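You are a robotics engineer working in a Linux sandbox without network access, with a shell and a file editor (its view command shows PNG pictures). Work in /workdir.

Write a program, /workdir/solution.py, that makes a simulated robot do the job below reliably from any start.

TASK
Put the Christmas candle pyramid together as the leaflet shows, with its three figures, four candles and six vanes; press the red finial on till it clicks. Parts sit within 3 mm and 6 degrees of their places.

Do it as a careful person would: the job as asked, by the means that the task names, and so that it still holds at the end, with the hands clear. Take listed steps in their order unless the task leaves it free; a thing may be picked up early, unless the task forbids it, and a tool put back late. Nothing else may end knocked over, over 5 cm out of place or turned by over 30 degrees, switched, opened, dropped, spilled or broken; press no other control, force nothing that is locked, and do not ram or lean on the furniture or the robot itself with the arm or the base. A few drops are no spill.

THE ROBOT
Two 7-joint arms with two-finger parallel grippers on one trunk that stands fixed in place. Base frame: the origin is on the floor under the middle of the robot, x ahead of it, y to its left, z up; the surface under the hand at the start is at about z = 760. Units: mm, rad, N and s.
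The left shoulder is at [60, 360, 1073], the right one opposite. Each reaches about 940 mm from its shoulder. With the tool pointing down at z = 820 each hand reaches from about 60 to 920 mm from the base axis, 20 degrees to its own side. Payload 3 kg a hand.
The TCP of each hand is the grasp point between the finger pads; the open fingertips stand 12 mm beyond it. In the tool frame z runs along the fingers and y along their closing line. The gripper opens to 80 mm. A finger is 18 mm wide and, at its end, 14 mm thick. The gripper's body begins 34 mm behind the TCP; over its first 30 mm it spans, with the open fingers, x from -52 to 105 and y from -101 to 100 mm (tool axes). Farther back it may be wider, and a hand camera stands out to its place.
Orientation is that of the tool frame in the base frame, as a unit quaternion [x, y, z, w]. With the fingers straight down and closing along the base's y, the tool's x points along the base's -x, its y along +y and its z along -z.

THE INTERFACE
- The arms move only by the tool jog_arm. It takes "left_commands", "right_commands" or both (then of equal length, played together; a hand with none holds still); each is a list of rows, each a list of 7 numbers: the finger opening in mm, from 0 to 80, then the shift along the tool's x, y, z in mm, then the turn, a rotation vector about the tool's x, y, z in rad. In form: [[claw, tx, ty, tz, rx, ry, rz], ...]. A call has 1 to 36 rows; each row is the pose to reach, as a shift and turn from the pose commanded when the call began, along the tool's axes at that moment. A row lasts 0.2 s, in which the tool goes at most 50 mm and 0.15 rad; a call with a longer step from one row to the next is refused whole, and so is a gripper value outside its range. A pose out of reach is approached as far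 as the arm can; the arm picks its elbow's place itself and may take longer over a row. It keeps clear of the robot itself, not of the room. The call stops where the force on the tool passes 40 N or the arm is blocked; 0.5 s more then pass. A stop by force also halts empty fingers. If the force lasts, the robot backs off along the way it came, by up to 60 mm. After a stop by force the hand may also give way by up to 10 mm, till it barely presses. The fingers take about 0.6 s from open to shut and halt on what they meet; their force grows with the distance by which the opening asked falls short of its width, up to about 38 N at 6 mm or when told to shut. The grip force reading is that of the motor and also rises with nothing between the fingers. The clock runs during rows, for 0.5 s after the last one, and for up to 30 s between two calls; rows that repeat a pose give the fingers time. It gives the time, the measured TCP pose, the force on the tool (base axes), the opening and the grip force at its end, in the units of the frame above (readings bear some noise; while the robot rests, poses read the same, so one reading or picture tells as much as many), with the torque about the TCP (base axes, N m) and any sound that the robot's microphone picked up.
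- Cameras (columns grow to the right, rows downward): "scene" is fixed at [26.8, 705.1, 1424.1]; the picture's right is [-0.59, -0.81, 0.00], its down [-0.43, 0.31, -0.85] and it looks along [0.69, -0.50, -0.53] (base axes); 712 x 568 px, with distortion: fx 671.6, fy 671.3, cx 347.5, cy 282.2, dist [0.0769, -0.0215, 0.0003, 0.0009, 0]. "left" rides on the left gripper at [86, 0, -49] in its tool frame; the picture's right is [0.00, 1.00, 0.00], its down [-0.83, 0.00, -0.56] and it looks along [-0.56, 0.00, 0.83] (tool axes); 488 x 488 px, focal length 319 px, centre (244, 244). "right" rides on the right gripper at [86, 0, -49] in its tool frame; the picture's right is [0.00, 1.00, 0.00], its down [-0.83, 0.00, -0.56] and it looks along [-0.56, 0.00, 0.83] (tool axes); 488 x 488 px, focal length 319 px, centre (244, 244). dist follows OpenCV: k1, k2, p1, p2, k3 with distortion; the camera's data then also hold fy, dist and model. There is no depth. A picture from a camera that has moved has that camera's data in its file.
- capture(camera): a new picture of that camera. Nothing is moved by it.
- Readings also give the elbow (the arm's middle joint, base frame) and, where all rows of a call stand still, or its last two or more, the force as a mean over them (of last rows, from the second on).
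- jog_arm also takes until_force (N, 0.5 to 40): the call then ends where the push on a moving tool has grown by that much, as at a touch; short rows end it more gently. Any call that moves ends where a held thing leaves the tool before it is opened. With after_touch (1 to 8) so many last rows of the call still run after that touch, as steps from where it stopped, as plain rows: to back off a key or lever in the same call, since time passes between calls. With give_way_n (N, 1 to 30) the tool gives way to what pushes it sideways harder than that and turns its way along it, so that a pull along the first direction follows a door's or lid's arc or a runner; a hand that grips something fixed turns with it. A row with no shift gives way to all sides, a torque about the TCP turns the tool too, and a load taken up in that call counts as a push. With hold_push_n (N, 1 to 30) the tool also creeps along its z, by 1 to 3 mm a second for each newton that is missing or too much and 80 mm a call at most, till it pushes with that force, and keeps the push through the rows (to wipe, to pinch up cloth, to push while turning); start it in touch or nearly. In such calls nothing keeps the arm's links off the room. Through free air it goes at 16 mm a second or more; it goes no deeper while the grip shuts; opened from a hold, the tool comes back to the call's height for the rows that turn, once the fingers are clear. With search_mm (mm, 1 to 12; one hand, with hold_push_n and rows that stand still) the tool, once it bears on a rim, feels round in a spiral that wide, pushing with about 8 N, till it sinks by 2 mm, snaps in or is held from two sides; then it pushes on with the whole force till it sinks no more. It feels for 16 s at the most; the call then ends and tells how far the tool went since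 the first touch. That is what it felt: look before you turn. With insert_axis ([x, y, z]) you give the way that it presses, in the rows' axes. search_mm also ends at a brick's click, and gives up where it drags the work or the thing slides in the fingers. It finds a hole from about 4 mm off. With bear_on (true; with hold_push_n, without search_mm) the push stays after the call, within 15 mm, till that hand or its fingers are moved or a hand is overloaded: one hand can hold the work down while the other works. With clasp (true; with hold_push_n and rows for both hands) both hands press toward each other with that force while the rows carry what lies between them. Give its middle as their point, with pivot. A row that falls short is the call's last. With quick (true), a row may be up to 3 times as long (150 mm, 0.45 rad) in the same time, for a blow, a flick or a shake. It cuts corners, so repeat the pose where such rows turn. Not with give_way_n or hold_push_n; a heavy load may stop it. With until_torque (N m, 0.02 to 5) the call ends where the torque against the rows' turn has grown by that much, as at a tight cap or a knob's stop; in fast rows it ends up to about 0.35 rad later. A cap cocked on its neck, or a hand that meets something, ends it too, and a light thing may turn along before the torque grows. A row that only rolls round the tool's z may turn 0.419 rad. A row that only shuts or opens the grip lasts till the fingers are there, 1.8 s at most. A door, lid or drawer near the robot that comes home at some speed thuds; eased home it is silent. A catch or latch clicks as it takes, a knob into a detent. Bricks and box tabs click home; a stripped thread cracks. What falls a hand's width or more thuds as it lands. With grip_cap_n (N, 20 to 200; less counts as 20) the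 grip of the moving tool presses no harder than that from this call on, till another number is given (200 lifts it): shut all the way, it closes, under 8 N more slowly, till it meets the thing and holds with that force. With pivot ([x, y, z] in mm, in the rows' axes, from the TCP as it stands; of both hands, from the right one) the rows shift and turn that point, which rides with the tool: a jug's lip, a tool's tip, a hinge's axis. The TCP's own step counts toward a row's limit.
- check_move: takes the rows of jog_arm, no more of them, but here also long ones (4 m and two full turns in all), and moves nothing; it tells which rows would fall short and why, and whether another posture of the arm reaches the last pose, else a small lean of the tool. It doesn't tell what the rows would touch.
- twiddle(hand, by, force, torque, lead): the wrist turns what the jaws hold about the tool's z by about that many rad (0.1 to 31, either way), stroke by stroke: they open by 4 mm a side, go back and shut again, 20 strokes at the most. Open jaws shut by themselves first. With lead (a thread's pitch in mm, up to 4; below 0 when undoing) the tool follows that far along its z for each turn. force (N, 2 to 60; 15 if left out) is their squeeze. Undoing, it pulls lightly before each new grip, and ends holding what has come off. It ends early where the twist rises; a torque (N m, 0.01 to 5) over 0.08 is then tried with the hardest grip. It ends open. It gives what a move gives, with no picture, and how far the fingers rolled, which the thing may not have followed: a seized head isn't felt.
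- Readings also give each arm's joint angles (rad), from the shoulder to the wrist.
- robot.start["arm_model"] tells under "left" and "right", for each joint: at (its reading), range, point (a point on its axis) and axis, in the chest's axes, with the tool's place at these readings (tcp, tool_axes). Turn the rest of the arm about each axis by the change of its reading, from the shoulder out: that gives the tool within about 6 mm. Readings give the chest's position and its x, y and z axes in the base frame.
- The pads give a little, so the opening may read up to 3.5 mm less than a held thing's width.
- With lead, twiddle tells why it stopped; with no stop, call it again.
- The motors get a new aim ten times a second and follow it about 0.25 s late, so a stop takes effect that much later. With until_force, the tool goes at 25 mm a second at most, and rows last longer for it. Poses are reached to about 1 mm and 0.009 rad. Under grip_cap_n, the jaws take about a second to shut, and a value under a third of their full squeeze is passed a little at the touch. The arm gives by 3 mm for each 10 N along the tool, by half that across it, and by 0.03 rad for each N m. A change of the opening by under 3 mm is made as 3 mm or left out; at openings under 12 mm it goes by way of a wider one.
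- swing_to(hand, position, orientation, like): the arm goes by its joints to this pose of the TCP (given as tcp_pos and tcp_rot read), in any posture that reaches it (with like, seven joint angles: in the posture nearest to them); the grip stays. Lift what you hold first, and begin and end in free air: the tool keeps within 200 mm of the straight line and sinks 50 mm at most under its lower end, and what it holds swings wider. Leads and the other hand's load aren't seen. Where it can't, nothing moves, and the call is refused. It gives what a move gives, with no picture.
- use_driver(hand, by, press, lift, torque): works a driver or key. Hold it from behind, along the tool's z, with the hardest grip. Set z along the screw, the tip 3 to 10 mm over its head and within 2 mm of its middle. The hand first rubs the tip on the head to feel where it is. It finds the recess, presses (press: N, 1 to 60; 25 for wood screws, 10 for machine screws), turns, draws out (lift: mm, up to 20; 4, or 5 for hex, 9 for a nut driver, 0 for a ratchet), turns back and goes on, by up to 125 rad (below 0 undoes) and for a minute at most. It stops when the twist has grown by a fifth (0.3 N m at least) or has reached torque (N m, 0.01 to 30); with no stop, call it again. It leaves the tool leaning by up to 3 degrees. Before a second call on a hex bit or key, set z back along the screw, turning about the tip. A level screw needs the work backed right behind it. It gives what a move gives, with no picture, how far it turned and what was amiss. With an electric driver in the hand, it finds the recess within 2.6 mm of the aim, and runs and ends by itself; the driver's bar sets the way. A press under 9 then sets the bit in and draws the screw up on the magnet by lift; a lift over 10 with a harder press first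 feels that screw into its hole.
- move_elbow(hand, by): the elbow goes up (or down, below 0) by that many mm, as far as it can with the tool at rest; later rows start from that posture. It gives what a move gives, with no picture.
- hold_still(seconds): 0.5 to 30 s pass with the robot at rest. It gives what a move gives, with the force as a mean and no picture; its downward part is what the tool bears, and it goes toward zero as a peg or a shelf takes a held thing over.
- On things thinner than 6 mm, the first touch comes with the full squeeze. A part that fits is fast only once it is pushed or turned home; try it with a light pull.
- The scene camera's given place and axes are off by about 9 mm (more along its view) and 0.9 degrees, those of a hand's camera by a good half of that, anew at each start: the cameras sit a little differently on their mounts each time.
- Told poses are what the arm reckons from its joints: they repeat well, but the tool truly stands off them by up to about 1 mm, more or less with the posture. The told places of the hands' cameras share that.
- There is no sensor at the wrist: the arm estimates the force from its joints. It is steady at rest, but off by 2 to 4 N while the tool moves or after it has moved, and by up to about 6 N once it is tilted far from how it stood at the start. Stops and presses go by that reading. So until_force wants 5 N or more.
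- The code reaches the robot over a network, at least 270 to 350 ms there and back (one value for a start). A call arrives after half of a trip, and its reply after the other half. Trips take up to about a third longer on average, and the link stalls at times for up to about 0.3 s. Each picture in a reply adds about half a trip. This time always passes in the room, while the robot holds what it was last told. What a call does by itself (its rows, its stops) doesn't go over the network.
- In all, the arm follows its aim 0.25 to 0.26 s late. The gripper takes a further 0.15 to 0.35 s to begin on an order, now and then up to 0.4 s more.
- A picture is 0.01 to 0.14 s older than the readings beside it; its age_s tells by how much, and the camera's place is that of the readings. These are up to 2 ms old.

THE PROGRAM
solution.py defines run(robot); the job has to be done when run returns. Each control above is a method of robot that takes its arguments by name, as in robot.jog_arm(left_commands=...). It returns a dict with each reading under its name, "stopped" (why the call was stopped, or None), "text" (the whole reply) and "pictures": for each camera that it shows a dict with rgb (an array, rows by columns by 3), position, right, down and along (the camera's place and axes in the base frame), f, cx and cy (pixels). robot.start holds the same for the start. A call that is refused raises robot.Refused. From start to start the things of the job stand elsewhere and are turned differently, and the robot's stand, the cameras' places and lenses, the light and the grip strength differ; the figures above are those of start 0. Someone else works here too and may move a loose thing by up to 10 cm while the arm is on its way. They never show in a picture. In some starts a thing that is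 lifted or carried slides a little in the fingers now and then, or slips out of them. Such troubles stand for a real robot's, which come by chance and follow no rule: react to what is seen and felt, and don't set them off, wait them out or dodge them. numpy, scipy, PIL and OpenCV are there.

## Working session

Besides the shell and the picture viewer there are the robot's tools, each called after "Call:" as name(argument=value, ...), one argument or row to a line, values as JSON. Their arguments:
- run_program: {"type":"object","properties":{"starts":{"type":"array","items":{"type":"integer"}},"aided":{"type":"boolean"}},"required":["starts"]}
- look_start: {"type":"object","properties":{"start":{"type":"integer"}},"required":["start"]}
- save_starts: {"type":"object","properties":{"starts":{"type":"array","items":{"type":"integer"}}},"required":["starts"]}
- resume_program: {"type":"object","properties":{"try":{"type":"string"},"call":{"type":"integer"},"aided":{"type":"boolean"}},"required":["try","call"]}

Start 0 reads:
time: 0.0
left_tcp_pos: [629.6, 238.1, 1078.8]
left_tcp_rot: [0.0, 1.0, 0.0, 0.001]
left_force: [0.0, 0.0, 0.0]
left_moment: [0.0, 0.0, 0.0]
left_grip_width: 79.9
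left_grasp_force: 0.0
left_joint angles: [0.141, 0.098, 0.072, 1.925, -0.007, 1.117, 0.216]
left_elbow: [171.2, 337.8, 1378.9]
right_tcp_pos: [600.5, -188.9, 1029.8]
right_tcp_rot: [0.0, 1.0, 0.0, 0.0]
right_force: [0.0, 0.0, 0.0]
right_moment: [0.0, 0.0, 0.0]
right_grip_width: 79.9
right_grasp_force: 0.1
right_joint angles: [0.227, 0.098, 0.08, 2.056, -0.01, 0.988, 0.314]
right_elbow: [168.2, -328.1, 1379.0]
chest position: [-0.1, -0.0, 1072.9]
chest axes: [[1.0, 0.0, 0.0], [0.0, 1.0, 0.0], [0.0, 0.0, 1.0]]
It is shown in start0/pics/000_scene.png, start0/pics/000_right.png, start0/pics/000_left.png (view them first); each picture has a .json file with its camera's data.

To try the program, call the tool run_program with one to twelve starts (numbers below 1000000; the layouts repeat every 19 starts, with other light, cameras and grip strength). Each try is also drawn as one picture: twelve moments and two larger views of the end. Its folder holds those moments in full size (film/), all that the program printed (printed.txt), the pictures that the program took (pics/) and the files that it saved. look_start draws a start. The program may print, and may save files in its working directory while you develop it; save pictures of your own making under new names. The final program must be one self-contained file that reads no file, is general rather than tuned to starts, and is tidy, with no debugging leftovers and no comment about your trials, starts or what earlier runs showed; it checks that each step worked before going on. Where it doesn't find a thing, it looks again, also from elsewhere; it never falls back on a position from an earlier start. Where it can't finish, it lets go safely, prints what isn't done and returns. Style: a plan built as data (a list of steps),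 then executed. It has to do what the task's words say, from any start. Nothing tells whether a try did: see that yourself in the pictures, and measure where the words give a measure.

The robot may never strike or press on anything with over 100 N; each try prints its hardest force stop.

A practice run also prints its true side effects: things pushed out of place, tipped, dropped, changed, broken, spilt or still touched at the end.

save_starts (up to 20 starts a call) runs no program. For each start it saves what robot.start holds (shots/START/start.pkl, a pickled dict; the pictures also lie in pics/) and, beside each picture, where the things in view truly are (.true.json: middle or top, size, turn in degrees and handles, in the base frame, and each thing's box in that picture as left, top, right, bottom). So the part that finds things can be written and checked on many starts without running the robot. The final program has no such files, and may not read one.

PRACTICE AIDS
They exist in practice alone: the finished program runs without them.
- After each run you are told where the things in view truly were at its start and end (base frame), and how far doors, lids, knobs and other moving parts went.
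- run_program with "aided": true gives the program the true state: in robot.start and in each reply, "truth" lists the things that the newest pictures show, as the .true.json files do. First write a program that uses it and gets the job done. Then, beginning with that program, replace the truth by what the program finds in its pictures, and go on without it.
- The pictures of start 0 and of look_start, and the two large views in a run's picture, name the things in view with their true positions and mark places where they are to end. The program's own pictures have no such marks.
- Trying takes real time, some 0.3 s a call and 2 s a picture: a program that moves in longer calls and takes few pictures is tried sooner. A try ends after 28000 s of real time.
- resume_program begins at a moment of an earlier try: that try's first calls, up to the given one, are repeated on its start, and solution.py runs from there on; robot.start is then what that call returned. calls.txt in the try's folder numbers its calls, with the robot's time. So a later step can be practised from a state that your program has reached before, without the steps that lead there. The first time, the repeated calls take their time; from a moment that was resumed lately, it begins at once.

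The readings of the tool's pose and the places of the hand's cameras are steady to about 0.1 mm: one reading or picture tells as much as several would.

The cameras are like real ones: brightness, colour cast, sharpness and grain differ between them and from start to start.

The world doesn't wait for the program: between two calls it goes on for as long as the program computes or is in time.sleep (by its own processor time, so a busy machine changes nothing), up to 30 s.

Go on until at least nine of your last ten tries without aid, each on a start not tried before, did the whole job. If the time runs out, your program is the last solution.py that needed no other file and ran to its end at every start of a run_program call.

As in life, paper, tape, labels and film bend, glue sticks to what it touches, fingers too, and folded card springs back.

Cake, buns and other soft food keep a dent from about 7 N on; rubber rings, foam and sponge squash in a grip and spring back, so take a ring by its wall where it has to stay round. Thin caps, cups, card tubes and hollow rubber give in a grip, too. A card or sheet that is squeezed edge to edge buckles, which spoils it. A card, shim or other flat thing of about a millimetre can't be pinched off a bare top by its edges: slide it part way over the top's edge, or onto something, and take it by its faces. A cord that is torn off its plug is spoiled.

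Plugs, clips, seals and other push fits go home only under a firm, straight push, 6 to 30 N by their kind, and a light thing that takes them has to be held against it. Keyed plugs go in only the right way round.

```bash
cd /workdir; ls -laR . | head -50; cat start0/pics/*.json; nproc; free -g; python3 -c "import cv2, numpy, scipy, sys; print(cv2.__version__, numpy.__version__, scipy.__version__, sys.version)"
```

```text
.:
total 16
drwxr-xr-x  4 agent agent 4096 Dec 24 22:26 .
drwxr-xr-x 22 root  root  4096 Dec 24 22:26 ..
drwxr-xr-x  2 agent agent 4096 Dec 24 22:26 pics
drwxr-xr-x  3 agent agent 4096 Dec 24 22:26 start0

./pics:
total 8
drwxr-xr-x 2 agent agent 4096 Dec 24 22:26 .
drwxr-xr-x 4 agent agent 4096 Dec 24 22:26 ..

./start0:
total 12
drwxr-xr-x 3 agent agent 4096 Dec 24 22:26 .
drwxr-xr-x 4 agent agent 4096 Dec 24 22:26 ..
drwxr-xr-x 2 agent agent 4096 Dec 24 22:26 pics

./start0/pics:
total 1348
drwxr-xr-x 2 agent agent   4096 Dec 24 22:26 .
drwxr-xr-x 3 agent agent   4096 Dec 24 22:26 ..
-rw-r--r-- 1 agent agent    193 Jan  1  1970 000_left.json
-rw-r--r-- 1 agent agent 395969 Jan  1  1970 000_left.png
-rw-r--r-- 1 agent agent    194 Jan  1  1970 000_right.json
-rw-r--r-- 1 agent agent 330464 Jan  1  1970 000_right.png
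-rw-r--r-- 1 agent agent    274 Jan  1  1970 000_scene.json
-rw-r--r-- 1 agent agent 628361 Jan  1  1970 000_scene.png
{"position": [543.5, 238.1, 1128.4], "right": [-0.0007, 1.0, 0.0005], "down": [0.8268, 0.0003, 0.5625], "along": [0.5625, 0.0008, -0.8268], "f": 318.8, "cx": 244.0, "cy": 244.0, "age_s": 0.032}{"position": [515.2, -188.7, 1078.6], "right": [-0.0006, 1.0, 0.0013], "down": [0.8274, -0.0003, 0.5617], "along": [0.5617, 0.0014, -0.8274], "f": 318.8, "cx": 244.0, "cy": 244.0, "age_s": 0.02}{"position": [26.8, 705.1, 1424.1], "right": [-0.5875, -0.8092, 0.0], "down": [-0.4274, 0.3103, -0.8491], "along": [0.6872, -0.4988, -0.5282], "f": 671.6, "cx": 347.5, "cy": 282.2, "fy": 671.3, "dist": [0.0769, -0.0215, 0.0003, 0.0009, 0], "model": "radial", "age_s": 0.068}2
               total        used        free      shared  buff/cache   available
Mem:               3           0           3           0           0           3
Swap:              0           0           0
4.12.0 2.3.5 1.16.1 3.13.15 (main, Aug  5 2026, 12:25:43) [GCC 15.3.0]
```

View /workdir/start0/pics/000_scene.png

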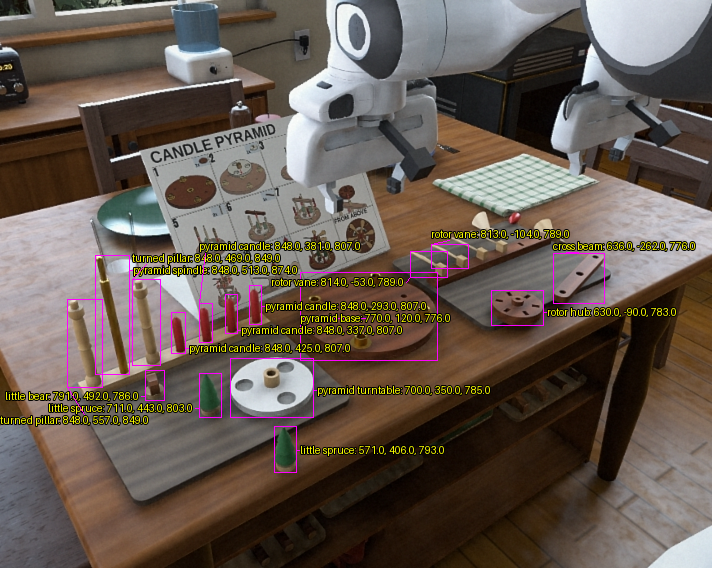

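View /workdir/start0/pics/000_right.png

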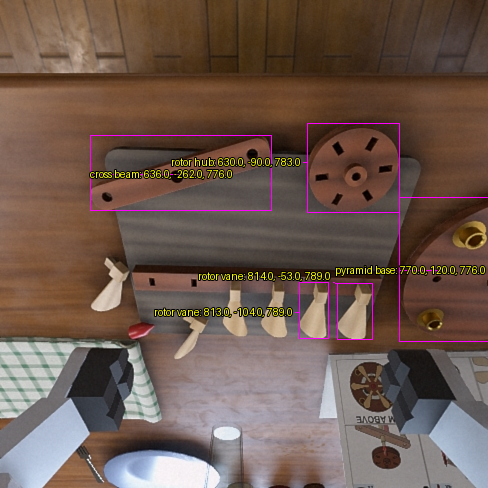

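View /workdir/start0/pics/000_left.png

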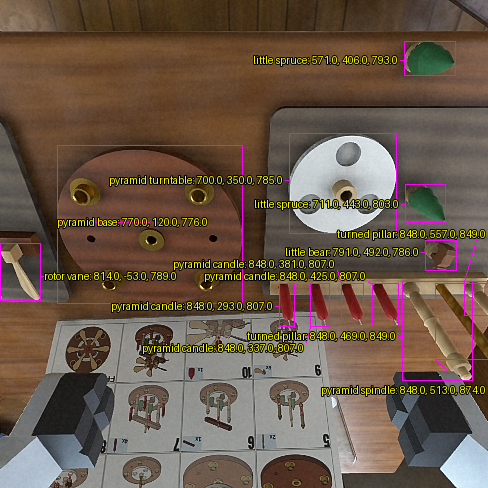

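Call:
save_starts(
  starts=[0,1,2,3,4,5,6,7,8,9,10,11,12,13,14,15,16,17,18],
)

```text
shots/0: start.pkl, pics/000_scene.true.json, pics/000_right.true.json, pics/000_left.true.json
shots/1: start.pkl, pics/000_scene.true.json, pics/000_right.true.json, pics/000_left.true.json
shots/2: start.pkl, pics/000_scene.true.json, pics/000_right.true.json, pics/000_left.true.json
shots/3: start.pkl, pics/000_scene.true.json, pics/000_right.true.json, pics/000_left.true.json
shots/4: start.pkl, pics/000_scene.true.json, pics/000_right.true.json, pics/000_left.true.json
shots/5: start.pkl, pics/000_scene.true.json, pics/000_right.true.json, pics/000_left.true.json
shots/6: start.pkl, pics/000_scene.true.json, pics/000_right.true.json, pics/000_left.true.json
shots/7: start.pkl, pics/000_scene.true.json, pics/000_right.true.json, pics/000_left.true.json
shots/8: start.pkl, pics/000_scene.true.json, pics/000_right.true.json, pics/000_left.true.json
shots/9: start.pkl, pics/000_scene.true.json, pics/000_right.true.json, pics/000_left.true.json
shots/10: start.pkl, pics/000_scene.true.json, pics/000_right.true.json, pics/000_left.true.json
shots/11: start.pkl, pics/000_scene.true.json, pics/000_right.true.json, pics/000_left.true.json
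shots/12: start.pkl, pics/000_scene.true.json, pics/000_right.true.json, pics/000_left.true.json
shots/13: start.pkl, pics/000_scene.true.json, pics/000_right.true.json, pics/000_left.true.json
shots/14: start.pkl, pics/000_scene.true.json, pics/000_right.true.json, pics/000_left.true.json
shots/15: start.pkl, pics/000_scene.true.json, pics/000_right.true.json, pics/000_left.true.json
shots/16: start.pkl, pics/000_scene.true.json, pics/000_right.true.json, pics/000_left.true.json
shots/17: start.pkl, pics/000_scene.true.json, pics/000_right.true.json, pics/000_left.true.json
shots/18: start.pkl, pics/000_scene.true.json, pics/000_right.true.json, pics/000_left.true.json
```

Call:
look_start(
  start=1,
)

```text
time: 0.0
left_tcp_pos: [550.2, 107.3, 1043.8]
left_tcp_rot: [0.0, 1.0, 0.0, 0.0]
left_force: [0.0, 0.0, 0.0]
left_moment: [0.0, 0.0, 0.0]
left_grip_width: 80.1
left_grasp_force: 0.1
left_joint angles: [0.389, 0.038, 0.087, 2.094, -0.005, 1.009, 0.478]
left_elbow: [145.0, 317.9, 1386.0]
right_tcp_pos: [506.7, -340.9, 1058.2]
right_tcp_rot: [-0.001, 1.0, 0.0, 0.0]
right_force: [0.0, 0.0, 0.0]
right_moment: [0.0, 0.0, 0.0]
right_grip_width: 80.1
right_grasp_force: 0.1
right_joint angles: [0.023, -0.286, 0.019, 2.417, 0.005, 1.011, 0.037]
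right_elbow: [49.9, -359.0, 1399.2]
chest position: [0.0, -0.1, 1073.0]
chest axes: [[1.0, 0.0, 0.0], [0.0, 1.0, 0.0], [0.0, 0.0, 1.0]]
pictures: runs/002_start1/pics/000_scene.png, runs/002_start1/pics/000_right.png, runs/002_start1/pics/000_left.png
```

```bash
cd /workdir; ls -R shots/0 runs; cat shots/0/pics/000_scene.true.json; echo; cat shots/0/pics/000_right.true.json; echo; cat shots/0/pics/000_left.true.json; python3 -c "
import pickle
s=pickle.load(open('shots/0/start.pkl','rb'))
for k,v in s.items():
    if k=='pictures':
        for c,p in v.items(): print(c,{kk:(vv if kk!='rgb' else vv.shape) for kk,vv in p.items()})
    else: print(k,v)
"
```

```text
runs:
002_start1

runs/002_start1:
pics

runs/002_start1/pics:
000_left.json
000_left.png
000_right.json
000_right.png
000_scene.json
000_scene.png

shots/0:
pics
start.pkl

shots/0/pics:
000_left.json
000_left.png
000_left.true.json
000_right.json
000_right.png
000_right.true.json
000_scene.json
000_scene.png
000_scene.true.json
{"time_s": 0.0, "things": [{"name": "pyramid base", "centre": [770.0, 120.0, 776.0], "size": [230.0, 230.0, 33.0], "yaw": -90.0, "tilt": 0, "foot_top_z": [760.0, 793.0], "box": [300, 272, 437, 360]}, {"name": "pyramid turntable", "centre": [700.0, 350.0, 785.0], "size": [120.0, 120.0, 30.0], "yaw": -90.0, "tilt": 0, "foot_top_z": [770.0, 800.0], "box": [230, 358, 313, 417]}, {"name": "pyramid spindle", "centre": [848.0, 513.0, 874.0], "size": [12.0, 12.0, 208.0], "yaw": -90.0, "tilt": 0, "foot_top_z": [770.0, 978.0], "box": [95, 255, 129, 374]}, {"name": "little bear", "centre": [791.0, 492.0, 786.0], "size": [34.0, 26.0, 33.0], "yaw": -11.0, "tilt": 0, "foot_top_z": [770.0, 803.0], "box": [145, 370, 164, 400]}, {"name": "little spruce", "centre": [571.0, 406.0, 793.0], "size": [27.0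, 27.0, 66.0], "yaw": -41.0, "tilt": 0, "foot_top_z": [760.0, 826.0], "box": [274, 426, 296, 472]}, {"name": "little spruce", "centre": [711.0, 443.0, 803.0], "size": [27.0, 27.0, 66.0], "yaw": -23.0, "tilt": 0, "foot_top_z": [770.0, 836.0], "box": [199, 373, 221, 417]}, {"name": "turned pillar", "centre": [848.0, 557.0, 849.0], "size": [20.0, 20.0, 152.0], "yaw": -90.0, "tilt": 0, "foot_top_z": [773.0, 925.0], "box": [67, 299, 102, 387]}, {"name": "turned pillar", "centre": [848.0, 469.0, 849.0], "size": [20.0, 20.0, 152.0], "yaw": -90.0, "tilt": 0, "foot_top_z": [773.0, 925.0], "box": [132, 279, 160, 365]}, {"name": "cross beam", "centre": [636.0, -262.0, 776.0], "size": [188.0, 28.0, 12.0], "yaw": 107.0, "tilt": 0, "foot_top_z": [770.0, 782.0], "box": [553, 253, 604, 303]}, {"name": "pyramid candle", "centre": [848.0, 425.0, 807.0], "size": [14.0, 14.0, 75.0], "yaw": -90.0, "tilt": 0, "foot_top_z": [770.0, 845.0], "box": [171, 312, 185, 353]}, {"name": "pyramid candle", "centre": [848.0, 381.0, 807.0], "size": [14.0, 14.0, 75.0], "yaw": -90.0, "tilt": 0, "foot_top_z": [770.0, 845.0], "box": [199, 303, 212, 342]}, {"name": "pyramid candle", "centre": [848.0, 337.0, 807.0], "size": [14.0, 14.0, 75.0], "yaw": -90.0, "tilt": 0, "foot_top_z": [770.0, 845.0], "box": [225, 294, 237, 333]}, {"name": "pyramid candle", "centre": [848.0, 293.0, 807.0], "size": [14.0, 14.0, 75.0], "yaw": -90.0, "tilt": 0, "foot_top_z": [770.0, 845.0], "box": [249, 285, 261, 324]}, {"name": "rotor hub", "centre": [630.0, -90.0, 783.0], "size": [84.0, 84.0, 26.0], "yaw": -82.0, "tilt": 0, "foot_top_z": [770.0, 796.0], "box": [491, 290, 543, 325]}, {"name": "rotor vane", "centre": [814.0, -53.0, 789.0], "size": [89.0, 33.0, 35.0], "yaw": -2.0, "tilt": 2, "foot_top_z": [769.0, 808.0], "box": [410, 251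, 447, 277]}, {"name": "rotor vane", "centre": [813.0, -104.0, 789.0], "size": [89.0, 33.0, 35.0], "yaw": -2.0, "tilt": 2, "foot_top_z": [769.0, 808.0], "box": [431, 244, 468, 268]}]}
{"time_s": 0.0, "things": [{"name": "pyramid base", "centre": [770.0, 120.0, 776.0], "size": [230.0, 230.0, 33.0], "yaw": -90.0, "tilt": 0, "foot_top_z": [760.0, 793.0], "box": [399, 197, 488, 341]}, {"name": "pyramid turntable", "centre": [700.0, 350.0, 785.0], "size": [120.0, 120.0, 30.0], "yaw": -90.0, "tilt": 0, "foot_top_z": [770.0, 800.0]}, {"name": "pyramid spindle", "centre": [848.0, 513.0, 874.0], "size": [12.0, 12.0, 208.0], "yaw": -90.0, "tilt": 0, "foot_top_z": [770.0, 978.0]}, {"name": "little bear", "centre": [791.0, 492.0, 786.0], "size": [34.0, 26.0, 33.0], "yaw": -11.0, "tilt": 0, "foot_top_z": [770.0, 803.0]}, {"name": "little spruce", "centre": [571.0, 406.0, 793.0], "size": [27.0, 27.0, 66.0], "yaw": -41.0, "tilt": 0, "foot_top_z": [760.0, 826.0]}, {"name": "little spruce", "centre": [711.0, 443.0, 803.0], "size": [27.0, 27.0, 66.0], "yaw": -23.0, "tilt": 0, "foot_top_z": [770.0, 836.0]}, {"name": "turned pillar", "centre": [848.0, 557.0, 849.0], "size": [20.0, 20.0, 152.0], "yaw": -90.0, "tilt": 0, "foot_top_z": [773.0, 925.0]}, {"name": "turned pillar", "centre": [848.0, 469.0, 849.0], "size": [20.0, 20.0, 152.0], "yaw": -90.0, "tilt": 0, "foot_top_z": [773.0, 925.0]}, {"name": "cross beam", "centre": [636.0, -262.0, 776.0], "size": [188.0, 28.0, 12.0], "yaw": 107.0, "tilt": 0, "foot_top_z": [770.0, 782.0], "box": [90, 135, 271, 210]}, {"name": "pyramid candle", "centre": [848.0, 425.0, 807.0], "size": [14.0, 14.0, 75.0], "yaw": -90.0, "tilt": 0, "foot_top_z": [770.0, 845.0]}, {"name": "pyramid candle", "centre": [848.0, 381.0, 807.0], "size": [14.0, 14.0, 75.0], "yaw":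 -90.0, "tilt": 0, "foot_top_z": [770.0, 845.0]}, {"name": "pyramid candle", "centre": [848.0, 337.0, 807.0], "size": [14.0, 14.0, 75.0], "yaw": -90.0, "tilt": 0, "foot_top_z": [770.0, 845.0]}, {"name": "pyramid candle", "centre": [848.0, 293.0, 807.0], "size": [14.0, 14.0, 75.0], "yaw": -90.0, "tilt": 0, "foot_top_z": [770.0, 845.0]}, {"name": "rotor hub", "centre": [630.0, -90.0, 783.0], "size": [84.0, 84.0, 26.0], "yaw": -82.0, "tilt": 0, "foot_top_z": [770.0, 796.0], "box": [307, 123, 399, 212]}, {"name": "rotor vane", "centre": [814.0, -53.0, 789.0], "size": [89.0, 33.0, 35.0], "yaw": -2.0, "tilt": 2, "foot_top_z": [769.0, 808.0], "box": [337, 283, 372, 339]}, {"name": "rotor vane", "centre": [813.0, -104.0, 789.0], "size": [89.0, 33.0, 35.0], "yaw": -2.0, "tilt": 2, "foot_top_z": [769.0, 808.0], "box": [299, 282, 328, 338]}]}
{"time_s": 0.0, "things": [{"name": "pyramid base", "centre": [770.0, 120.0, 776.0], "size": [230.0, 230.0, 33.0], "yaw": -90.0, "tilt": 0, "foot_top_z": [760.0, 793.0], "box": [57, 145, 242, 303]}, {"name": "pyramid turntable", "centre": [700.0, 350.0, 785.0], "size": [120.0, 120.0, 30.0], "yaw": -90.0, "tilt": 0, "foot_top_z": [770.0, 800.0], "box": [289, 133, 396, 233]}, {"name": "pyramid spindle", "centre": [848.0, 513.0, 874.0], "size": [12.0, 12.0, 208.0], "yaw": -90.0, "tilt": 0, "foot_top_z": [770.0, 978.0], "box": [435, 283, 488, 359]}, {"name": "little bear", "centre": [791.0, 492.0, 786.0], "size": [34.0, 26.0, 33.0], "yaw": -11.0, "tilt": 0, "foot_top_z": [770.0, 803.0], "box": [425, 240, 456, 270]}, {"name": "little spruce", "centre": [571.0, 406.0, 793.0], "size": [27.0, 27.0, 66.0], "yaw": -41.0, "tilt": 0, "foot_top_z": [760.0, 826.0], "box": [404, 41, 455, 75]}, {"name": "little spruce", "centre": [711.0, 443.0, 803.0], "size":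 [27.0, 27.0, 66.0], "yaw": -23.0, "tilt": 0, "foot_top_z": [770.0, 836.0], "box": [405, 184, 445, 222]}, {"name": "turned pillar", "centre": [848.0, 557.0, 849.0], "size": [20.0, 20.0, 152.0], "yaw": -90.0, "tilt": 0, "foot_top_z": [773.0, 925.0], "box": [464, 281, 488, 315]}, {"name": "turned pillar", "centre": [848.0, 469.0, 849.0], "size": [20.0, 20.0, 152.0], "yaw": -90.0, "tilt": 0, "foot_top_z": [773.0, 925.0], "box": [402, 281, 472, 380]}, {"name": "cross beam", "centre": [636.0, -262.0, 776.0], "size": [188.0, 28.0, 12.0], "yaw": 107.0, "tilt": 0, "foot_top_z": [770.0, 782.0]}, {"name": "pyramid candle", "centre": [848.0, 425.0, 807.0], "size": [14.0, 14.0, 75.0], "yaw": -90.0, "tilt": 0, "foot_top_z": [770.0, 845.0], "box": [372, 283, 398, 325]}, {"name": "pyramid candle", "centre": [848.0, 381.0, 807.0], "size": [14.0, 14.0, 75.0], "yaw": -90.0, "tilt": 0, "foot_top_z": [770.0, 845.0], "box": [341, 283, 363, 325]}, {"name": "pyramid candle", "centre": [848.0, 337.0, 807.0], "size": [14.0, 14.0, 75.0], "yaw": -90.0, "tilt": 0, "foot_top_z": [770.0, 845.0], "box": [310, 283, 329, 326]}, {"name": "pyramid candle", "centre": [848.0, 293.0, 807.0], "size": [14.0, 14.0, 75.0], "yaw": -90.0, "tilt": 0, "foot_top_z": [770.0, 845.0], "box": [279, 283, 294, 326]}, {"name": "rotor hub", "centre": [630.0, -90.0, 783.0], "size": [84.0, 84.0, 26.0], "yaw": -82.0, "tilt": 0, "foot_top_z": [770.0, 796.0]}, {"name": "rotor vane", "centre": [814.0, -53.0, 789.0], "size": [89.0, 33.0, 35.0], "yaw": -2.0, "tilt": 2, "foot_top_z": [769.0, 808.0], "box": [0, 243, 40, 300]}, {"name": "rotor vane", "centre": [813.0, -104.0, 789.0], "size": [89.0, 33.0, 35.0], "yaw": -2.0, "tilt": 2, "foot_top_z": [769.0, 808.0]}]}stopped None
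text time: 0.0
left_tcp_pos: [629.6, 238.1, 1078.8]
left_tcp_rot: [0.0, 1.0, 0.0, 0.001]
left_force: [0.0, 0.0, 0.0]
left_moment: [0.0, 0.0, 0.0]
left_grip_width: 79.9
left_grasp_force: 0.0
left_joint angles: [0.141, 0.098, 0.072, 1.925, -0.007, 1.117, 0.216]
left_elbow: [171.2, 337.8, 1378.9]
right_tcp_pos: [600.5, -188.9, 1029.8]
right_tcp_rot: [0.0, 1.0, 0.0, 0.0]
right_force: [0.0, 0.0, 0.0]
right_moment: [0.0, 0.0, 0.0]
right_grip_width: 79.9
right_grasp_force: 0.1
right_joint angles: [0.227, 0.098, 0.08, 2.056, -0.01, 0.988, 0.314]
right_elbow: [168.2, -328.1, 1379.0]
chest position: [-0.1, -0.0, 1072.9]
chest axes: [[1.0, 0.0, 0.0], [0.0, 1.0, 0.0], [0.0, 0.0, 1.0]]
time 0.0
left_tcp_pos [629.6, 238.1, 1078.8]
left_tcp_rot [0.0, 1.0, 0.0, 0.001]
left_force [0.0, 0.0, 0.0]
left_moment [0.0, 0.0, 0.0]
left_grip_width 79.9
left_grasp_force 0.0
left_joint angles [0.141, 0.098, 0.072, 1.925, -0.007, 1.117, 0.216]
left_elbow [171.2, 337.8, 1378.9]
right_tcp_pos [600.5, -188.9, 1029.8]
right_tcp_rot [0.0, 1.0, 0.0, 0.0]
right_force [0.0, 0.0, 0.0]
right_moment [0.0, 0.0, 0.0]
right_grip_width 79.9
right_grasp_force 0.1
right_joint angles [0.227, 0.098, 0.08, 2.056, -0.01, 0.988, 0.314]
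right_elbow [168.2, -328.1, 1379.0]
chest position [-0.1, -0.0, 1072.9]
chest axes [[1.0, 0.0, 0.0], [0.0, 1.0, 0.0], [0.0, 0.0, 1.0]]
scene {'position': array([  26.8,  705.1, 1424.1]), 'right': array([-0.5875, -0.8092,  0.    ]), 'down': array([-0.4274,  0.3103, -0.8491]), 'along': array([ 0.6872, -0.4988, -0.5282]), 'f': 671.6, 'cx': 347.5, 'cy': 282.2, 'fy': 671.3, 'dist': array([ 0.0769, -0.0215,  0.0003,  0.0009,  0.    ]), 'model': 'radial', 'age_s': 0.068, 'rgb': (568, 712, 3)}
right {'position': array([ 515.2, -188.7, 1078.6]), 'right': array([-6.0e-04,  1.0e+00,  1.3e-03]), 'down': array([ 8.274e-01, -3.000e-04,  5.617e-01]), 'along': array([ 0.5617,  0.0014, -0.8274]), 'f': 318.8, 'cx': 244.0, 'cy': 244.0, 'age_s': 0.02, 'rgb': (488, 488, 3)}
left {'position': array([ 543.5,  238.1, 1128.4]), 'right': array([-7.e-04,  1.e+00,  5.e-04]), 'down': array([8.268e-01, 3.000e-04, 5.625e-01]), 'along': array([ 5.625e-01,  8.000e-04, -8.268e-01]), 'f': 318.8, 'cx': 244.0, 'cy': 244.0, 'age_s': 0.032, 'rgb': (488, 488, 3)}
arm_model {'left': {'at': [0.14155, 0.09774, 0.07156, 1.92597, -0.00733, 1.11701, 0.21607], 'range': [[-2.86234, 2.86234], [-1.72788, 1.72788], [-2.86234, 2.86234], [0.10472, 3.03687], [-2.86234, 2.86234], [-0.57596, 3.12414], [-3.64774, 2.07694]], 'point': [[60.0, 360.0, 0.0], [60.0, 360.0, 0.0], [90.5, 355.7, 314.5], [170.8, 338.3, 306.5], [543.4, 257.1, 212.7], [543.4, 257.1, 212.7], [629.5, 238.1, 105.8]], 'axis': [[0.0, 0.0, -1.0], [0.1411, 0.99, 0.0], [-0.0966, 0.0138, -0.9952], [0.2112, 0.9774, -0.007], [-0.8784, 0.1929, 0.4373], [0.2143, 0.9768, -0.0005], [-0.0011, 0.0007, 1.0]], 'slides': [False, False, False, False, False, False, False], 'tcp': [629.6, 238.1, 5.8], 'tool_axes': [[-1.0, 0.0, -0.0011], [0.0, 1.0, -0.0007], [0.0011, -0.0007, -1.0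]]}, 'right': {'at': [0.22724, 0.09809, 0.08116, 2.05635, -0.0096, 0.98751, 0.31346], 'range': [[-2.86234, 2.86234], [-1.72788, 1.72788], [-2.86234, 2.86234], [0.10472, 3.03687], [-2.86234, 2.86234], [-0.57596, 3.12414], [-3.64774, 2.07694]], 'point': [[60.0, -360.0, 0.0], [60.0, -360.0, 0.0], [90.1, -353.0, 314.5], [168.4, -328.1, 306.4], [516.7, -216.0, 163.8], [516.7, -216.0, 163.8], [600.5, -188.9, 56.8]], 'axis': [[0.0, 0.0, 1.0], [-0.2254, 0.9743, 0.0], [0.0954, 0.0221, 0.9952], [-0.3032, 0.9529, 0.0079], [0.794, 0.2572, -0.5508], [-0.3083, 0.9513, -0.0001], [0.0001, -0.0001, -1.0]], 'slides': [False, False, False, False, False, False, False], 'tcp': [600.5, -188.9, -43.2], 'tool_axes': [[-1.0, 0.0001, -0.0001], [0.0001, 1.0, -0.0001], [0.0001, -0.0001, -1.0]]}}
```

View /workdir/runs/002_start1/pics/000_scene.png

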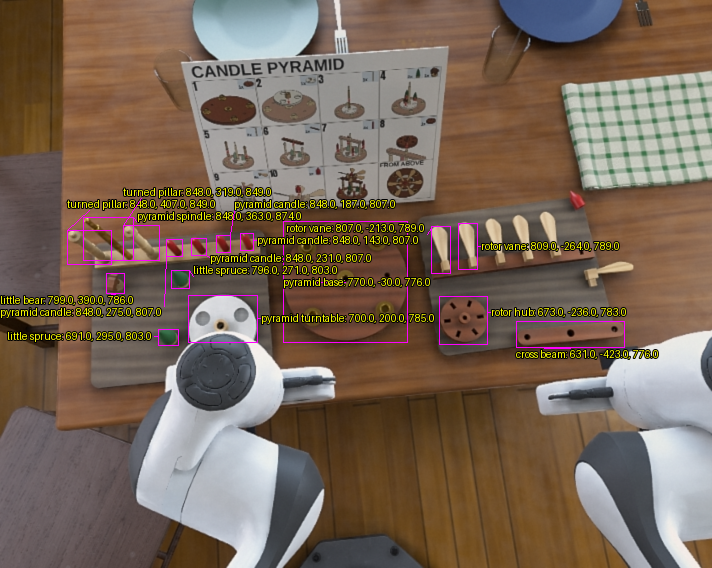

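```bash
cd /workdir; mkdir -p tmp; cat > tools_montage.py <<'E'
import sys, cv2, numpy as np
def montage(files, cols, out, scale=1.0, labels=None):
    ims=[cv2.imread(f) if isinstance(f,str) else f for f in files]
    ims=[cv2.resize(i,None,fx=scale,fy=scale,interpolation=cv2.INTER_AREA if scale<1 else cv2.INTER_CUBIC) for i in ims]
    h=max(i.shape[0] for i in ims); w=max(i.shape[1] for i in ims)
    rows=(len(ims)+cols-1)//cols
    M=np.zeros((rows*h,cols*w,3),np.uint8)
    for k,i in enumerate(ims):
        i=i.copy()
        if labels: cv2.putText(i,str(labels[k]),(5,20),cv2.FONT_HERSHEY_SIMPLEX,0.6,(0,255,255),2)
        M[(k//cols)*h:(k//cols)*h+i.shape[0],(k%cols)*w:(k%cols)*w+i.shape[1]]=i
    cv2.imwrite(out,M)
if __name__=='__main__':
    out=sys.argv[1]; cols=int(sys.argv[2]); sc=float(sys.argv[3])
    montage(sys.argv[4:],cols,out,sc,[f.split('/')[-1][:-4] for f in sys.argv[4:]])
E
python3 -c "
from tools_montage import *
for a,r in enumerate([range(0,6),range(6,12),range(12,19)]):
    montage([f'shots/{i}/pics/000_scene.png' for i in r],3,f'tmp/sc{a}.png',0.9,list(r))
"
python3 - <<'E'
import json,pickle
for i in range(19):
    s=pickle.load(open(f'shots/{i}/start.pkl','rb'))
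    t=json.load(open(f'shots/{i}/pics/000_scene.true.json'))['things']
    print('---',i,s['left_tcp_pos'],s['right_tcp_pos'],s['chest position'],s['pictures']['scene']['position'],s['pictures']['scene']['rgb'].shape,s['pictures']['scene']['f'],s['pictures']['left']['f'],s['pictures']['left']['rgb'].shape, s['arm_model']['left']['point'][0])
    print('  '+'; '.join(f"{x['name'].split()[-1]} {[int(c) for c in x['centre']]} {int(x['yaw'])}" + (f" t{x['tilt']}" if x['tilt'] else '') for x in t))
E
```

```text
--- 0 [629.6, 238.1, 1078.8] [600.5, -188.9, 1029.8] [-0.1, -0.0, 1072.9] [  26.8  705.1 1424.1] (568, 712, 3) 671.6 318.8 (488, 488, 3) [60.0, 360.0, 0.0]
  base [770, 120, 776] -90; turntable [700, 350, 785] -90; spindle [848, 513, 874] -90; bear [791, 492, 786] -11; spruce [571, 406, 793] -41; spruce [711, 443, 803] -23; pillar [848, 557, 849] -90; pillar [848, 469, 849] -90; beam [636, -262, 776] 107; candle [848, 425, 807] -90; candle [848, 381, 807] -90; candle [848, 337, 807] -90; candle [848, 293, 807] -90; hub [630, -90, 783] -82; vane [814, -53, 789] -2 t2; vane [813, -104, 789] -2 t2
--- 1 [550.2, 107.3, 1043.8] [506.7, -340.9, 1058.2] [0.0, -0.1, 1073.0] [ 486.7   -3.9 1862. ] (568, 712, 3) 606.5 318.8 (488, 488, 3) [60.0, 360.0, 0.0]
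  base [770, -30, 776] -90; turntable [700, 200, 785] -90; spindle [848, 363, 874] -90; bear [799, 390, 786] -15; spruce [796, 271, 803] -102; spruce [691, 295, 803] -2; pillar [848, 407, 849] -90; pillar [848, 319, 849] -90; beam [631, -423, 776] 90; candle [848, 275, 807] -90; candle [848, 231, 807] -90; candle [848, 187, 807] -90; candle [848, 143, 807] -90; hub [673, -236, 783] -88; vane [807, -213, 789] 2 t2; vane [809, -264, 789] 2 t2
--- 2 [566.9, 360.9, 1106.2] [566.2, -196.6, 1099.9] [-0.1, 0.1, 1073.1] [ -26.5 -917.7 2204.7] (568, 712, 3) 762.8 318.8 (488, 488, 3) [60.0, 360.0, 0.0]
  base [770, 120, 776] -90; turntable [700, 350, 785] -90; spindle [848, 513, 874] -90; bear [600, 351, 776] 56; spruce [660, 540, 803] -90; spruce [758, 533, 803] 12; pillar [848, 557, 849] -90; pillar [848, 469, 849] -90; beam [645, -240, 776] -90; candle [848, 425, 807] -90; candle [848, 381, 807] -90; candle [848, 337, 807] -90; candle [848, 293, 807] -90; hub [675, -75, 783] -90; vane [844, -48, 779] 39 t76; vane [585, 58, 772] 86 t90
--- 3 [392.1, 617.0, 1065.8] [533.3, -297.9, 1075.0] [-0.1, -0.1, 1073.1] [  35.3  655.7 2061.9] (568, 712, 3) 762.8 318.8 (488, 488, 3) [60.0, 360.0, 0.0]
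  base [770, 20, 776] -90; turntable [700, 250, 785] -90; spindle [848, 413, 874] -90; bear [593, 301, 776] -50; spruce [738, 354, 803] -51; spruce [805, 305, 803] -84; pillar [848, 457, 849] -90; pillar [848, 369, 849] -90; beam [647, -375, 776] 93; candle [848, 325, 807] -90; candle [848, 281, 807] -90; candle [848, 237, 807] -90; candle [848, 193, 807] -90; hub [675, -175, 783] -90; vane [587, -231, 772] -109 t90; vane [809, -209, 789] 0 t2
--- 4 [373.6, 639.5, 1041.8] [550.0, -263.6, 1078.7] [0.2, -0.0, 1072.9] [ 432.5  994.9 1454.6] (568, 712, 3) 762.8 318.8 (488, 488, 3) [60.0, 360.0, 0.0]
  base [770, 20, 776] -90; turntable [707, 242, 785] -90; spindle [854, 405, 874] -90; bear [587, 154, 776] 107; spruce [666, 431, 803] -90; spruce [792, 399, 803] -28; pillar [854, 449, 849] -90; pillar [854, 361, 849] -90; beam [638, -333, 776] -92; candle [854, 317, 807] -90; candle [854, 273, 807] -90; candle [855, 229, 807] -90; candle [855, 185, 807] -90; hub [673, -169, 783] -92; vane [598, -8, 772] 111 t90; vane [806, -207, 789] -2 t2
--- 5 [550.4, 283.8, 1052.3] [564.8, -212.6, 1017.2] [-0.0, 0.1, 1073.0] [ -51.8  979.8 1645.7] (568, 712, 3) 762.8 318.8 (488, 488, 3) [60.0, 360.0, 0.0]
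  base [770, 120, 776] -90; turntable [700, 350, 785] -90; spindle [848, 513, 874] -90; bear [568, 331, 776] -140; spruce [598, 393, 793] -169; spruce [707, 526, 803] 47; pillar [848, 557, 849] -90; pillar [848, 469, 849] -90; beam [633, -350, 776] 69 t6; candle [848, 425, 807] -90; candle [848, 381, 807] -90; candle [848, 337, 807] -90; candle [848, 293, 807] -90; hub [691, -110, 783] 62; vane [583, -132, 772] 79 t90; vane [835, -67, 780] 99 t75
--- 6 [391.0, 618.6, 1015.7] [534.1, -303.6, 1073.1] [0.0, -0.1, 1072.7] [ 387.1  768.9 1675.4] (568, 712, 3) 709.4 318.8 (488, 488, 3) [60.0, 360.0, 0.0]
  base [770, 20, 776] -90; turntable [700, 250, 785] -90; spindle [848, 413, 874] -90; bear [749, 348, 786] 102; spruce [568, 233, 793] -107; spruce [553, 334, 771] -121 t97; pillar [848, 457, 849] -90; pillar [848, 369, 849] -90; beam [610, -355, 776] -73; candle [848, 325, 807] -90; candle [848, 281, 807] -90; candle [848, 237, 807] -90; candle [848, 193, 807] -90; hub [606, -157, 783] -176; vane [797, -157, 789] 1 t2; vane [798, -208, 789] 1 t2
--- 7 [513.4, 252.2, 1082.5] [559.3, -153.0, 1016.6] [-0.2, -0.0, 1072.9] [  58.4 -813.9 2225.3] (568, 712, 3) 762.8 318.8 (488, 488, 3) [60.0, 360.0, 0.0]
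  base [770, 120, 776] -90; turntable [700, 350, 785] -90; spindle [848, 513, 874] -90; bear [566, 276, 776] -65; spruce [806, 419, 803] 131; spruce [744, 532, 803] 159; pillar [848, 557, 849] -90; pillar [848, 469, 849] -90; beam [645, -240, 776] -90; candle [848, 425, 807] -90; candle [848, 381, 807] -90; candle [848, 337, 807] -90; candle [848, 293, 807] -90; hub [593, -72, 780] -59 t9; vane [809, -58, 789] 0 t2; vane [708, -151, 780] -116 t75
--- 8 [352.4, 661.3, 1063.4] [518.7, -189.4, 1019.4] [0.1, 0.1, 1073.0] [ 414.8  910.1 1617.2] (568, 712, 3) 721.7 318.8 (488, 488, 3) [60.0, 360.0, 0.0]
  base [770, 120, 776] -90; turntable [700, 350, 785] -90; spindle [848, 513, 874] -90; bear [570, 264, 776] -7; spruce [569, 452, 793] -83; spruce [597, 332, 793] -104; pillar [848, 557, 849] -90; pillar [848, 469, 849] -90; beam [634, -297, 776] 115; candle [848, 425, 807] -90; candle [848, 381, 807] -90; candle [848, 337, 807] -90; candle [848, 293, 807] -90; hub [671, -79, 783] -88; vane [804, -57, 789] 2 t2; vane [806, -108, 789] 2 t2
--- 9 [574.0, 153.8, 1083.6] [525.9, -301.6, 1016.7] [0.0, 0.1, 1073.0] [ 444.8 -852.5 1428.6] (568, 712, 3) 534.4 318.8 (488, 488, 3) [60.0, 360.0, 0.0]
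  base [770, -30, 776] -90; turntable [700, 200, 785] -90; spindle [848, 363, 874] -90; bear [737, 389, 786] -125; spruce [710, 313, 803] -47; spruce [812, 275, 803] -103; pillar [848, 407, 849] -90; pillar [848, 319, 849] -90; beam [622, -452, 776] -93; candle [848, 275, 807] -90; candle [848, 231, 807] -90; candle [848, 187, 807] -90; candle [848, 143, 807] -90; hub [598, -218, 780] -159 t10; vane [809, -208, 789] 0 t2; vane [809, -259, 789] 0 t2
--- 10 [654.8, 172.4, 1084.5] [578.3, -303.3, 1089.2] [0.0, 0.1, 1073.1] [ 252.6  896.6 1760. ] (568, 712, 3) 762.8 318.8 (488, 488, 3) [60.0, 360.0, 0.0]
  base [770, 20, 776] -90; turntable [700, 250, 785] -90; spindle [848, 413, 874] -90; bear [707, 343, 786] 164; spruce [717, 410, 803] -134; spruce [793, 327, 803] -105; pillar [848, 457, 849] -90; pillar [848, 369, 849] -90; beam [650, -364, 776] -91; candle [848, 325, 807] -90; candle [848, 281, 807] -90; candle [848, 237, 807] -90; candle [848, 193, 807] -90; hub [683, -199, 783] -91; vane [817, -184, 789] -1 t2; vane [577, -204, 772] 95 t90
--- 11 [652.5, 192.6, 1093.3] [486.9, -298.7, 1020.8] [0.1, -0.1, 1073.1] [ 456.2 -628.5 1666.6] (568, 712, 3) 448.9 318.8 (488, 488, 3) [60.0, 360.0, 0.0]
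  base [770, 20, 776] -90; turntable [700, 250, 785] -90; spindle [848, 413, 874] -90; bear [716, 373, 786] 30; spruce [790, 424, 803] 74; spruce [601, 150, 793] 79; pillar [848, 457, 849] -90; pillar [848, 369, 849] -90; beam [655, -434, 776] -121; candle [848, 325, 807] -90; candle [848, 281, 807] -90; candle [848, 237, 807] -90; candle [848, 193, 807] -90; hub [680, -274, 783] 77; vane [587, -64, 772] -129 t90; vane [826, -160, 783] -55 t95
--- 12 [498.5, 152.2, 1105.8] [526.5, -190.5, 1006.3] [0.1, 0.0, 1073.0] [ 225.3 -761.6 1873.1] (568, 712, 3) 757.5 318.8 (488, 488, 3) [60.0, 360.0, 0.0]
  base [770, 70, 776] -90; turntable [700, 300, 785] -90; spindle [848, 463, 874] -90; bear [695, 395, 786] 41; spruce [801, 412, 803] -128; spruce [793, 357, 803] -10; pillar [848, 507, 849] -90; pillar [848, 419, 849] -90; beam [645, -325, 776] -87; candle [848, 375, 807] -90; candle [848, 331, 807] -90; candle [848, 287, 807] -90; candle [848, 243, 807] -90; hub [608, -149, 783] -156; vane [606, 14, 772] -56 t90; vane [801, -185, 789] 3 t2
--- 13 [547.1, 167.0, 1104.5] [527.2, -272.1, 1031.8] [0.1, 0.1, 1073.1] [ 346.3  744.6 1477. ] (568, 712, 3) 676.2 318.8 (488, 488, 3) [60.0, 360.0, 0.0]
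  base [770, 20, 776] -90; turntable [700, 250, 785] -90; spindle [848, 413, 874] -90; bear [785, 395, 786] 81; spruce [592, 272, 793] -82; spruce [672, 420, 803] -165; pillar [848, 457, 849] -90; pillar [848, 369, 849] -90; beam [643, -440, 776] -138; candle [848, 325, 807] -90; candle [848, 281, 807] -90; candle [848, 237, 807] -90; candle [848, 193, 807] -90; hub [594, -21, 773] -6; vane [644, -201, 780] 31 t75; vane [783, -182, 780] -113 t76
--- 14 [445.4, 740.1, 1005.5] [626.4, -221.8, 1089.6] [-0.1, -0.1, 1073.0] [ 365.9  960.1 1570.1] (568, 712, 3) 762.8 318.8 (488, 488, 3) [60.0, 360.0, 0.0]
  base [770, 120, 776] -90; turntable [700, 350, 785] -90; spindle [848, 513, 874] -90; bear [690, 455, 786] 155; spruce [802, 497, 803] -28; pillar [848, 557, 849] -90; pillar [848, 469, 849] -90; beam [603, -312, 776] 93; candle [848, 425, 807] -90; candle [848, 381, 807] -90; candle [848, 337, 807] -90; candle [848, 293, 807] -90; hub [663, -63, 783] -8; vane [793, -58, 789] 0 t2; vane [818, -160, 782] 168 t90; vane [603, -165, 777] 165 t75
--- 15 [350.7, 662.9, 1018.8] [590.8, -209.2, 1105.1] [-0.0, -0.1, 1072.9] [ 277.1  674.6 1753.7] (568, 712, 3) 762.8 318.8 (488, 488, 3) [60.0, 360.0, 0.0]
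  base [770, 120, 776] -90; turntable [700, 350, 785] -90; spindle [848, 513, 874] -90; bear [800, 422, 786] 73; spruce [738, 464, 803] 67; spruce [573, 403, 793] 47; pillar [848, 557, 849] -90; pillar [848, 469, 849] -90; beam [612, -222, 775] -110 t11; candle [848, 425, 807] -90; candle [848, 381, 807] -90; candle [848, 337, 807] -90; candle [848, 293, 807] -90; hub [674, -68, 783] -89; vane [716, -178, 780] -118 t75; vane [809, -100, 789] 1 t2
--- 16 [603.2, 217.4, 1093.8] [456.0, -235.8, 1078.6] [0.0, -0.0, 1073.2] [-130.8  840.8 1601.3] (568, 712, 3) 762.8 318.8 (488, 488, 3) [60.0, 360.0, 0.0]
  base [770, 20, 776] -90; turntable [700, 250, 785] -90; spindle [848, 413, 874] -90; bear [586, 338, 776] 63; spruce [713, 347, 803] 148; spruce [809, 427, 803] -176; pillar [848, 457, 849] -90; pillar [848, 369, 849] -90; beam [649, -346, 776] -87; candle [848, 325, 807] -90; candle [848, 281, 807] -90; candle [848, 237, 807] -90; candle [848, 193, 807] -90; hub [648, -176, 783] 32; vane [802, -154, 789] 3 t2; vane [805, -205, 789] 3 t2
--- 17 [533.4, 332.0, 1079.2] [558.1, -159.8, 1059.7] [-0.0, 0.1, 1073.1] [ 347.5 -684.4 1927.4] (568, 712, 3) 743.4 318.8 (488, 488, 3) [60.0, 360.0, 0.0]
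  base [770, 120, 776] -90; turntable [700, 350, 785] -90; spindle [848, 513, 874] -90; bear [598, 306, 776] 141; spruce [566, 432, 793] -132; spruce [708, 494, 803] 169; pillar [848, 557, 849] -90; pillar [848, 469, 849] -90; beam [645, -240, 776] -90; candle [848, 425, 807] -90; candle [848, 381, 807] -90; candle [848, 337, 807] -90; candle [848, 293, 807] -90; hub [592, -67, 779] -73 t9; vane [809, -58, 789] 0 t2; vane [809, -109, 789] 0 t2
--- 18 [576.6, 251.1, 1080.0] [571.6, -291.1, 1073.7] [-0.1, -0.0, 1072.9] [ -94.7 1164.8 1815.5] (568, 712, 3) 762.8 318.8 (488, 488, 3) [60.0, 360.0, 0.0]
  base [770, 20, 776] -90; turntable [709, 237, 785] -90; spindle [857, 401, 874] -90; bear [783, 349, 786] -49; spruce [792, 402, 803] 135; spruce [557, 318, 771] -126 t97; pillar [857, 445, 849] -90; pillar [857, 357, 849] -90; beam [658, -333, 776] -179; candle [857, 313, 807] -90; candle [857, 269, 807] -90; candle [857, 225, 807] -90; candle [858, 181, 807] -90; hub [630, -173, 783] 114; vane [809, -158, 789] 0 t2; vane [809, -209, 789] 0 t2
```

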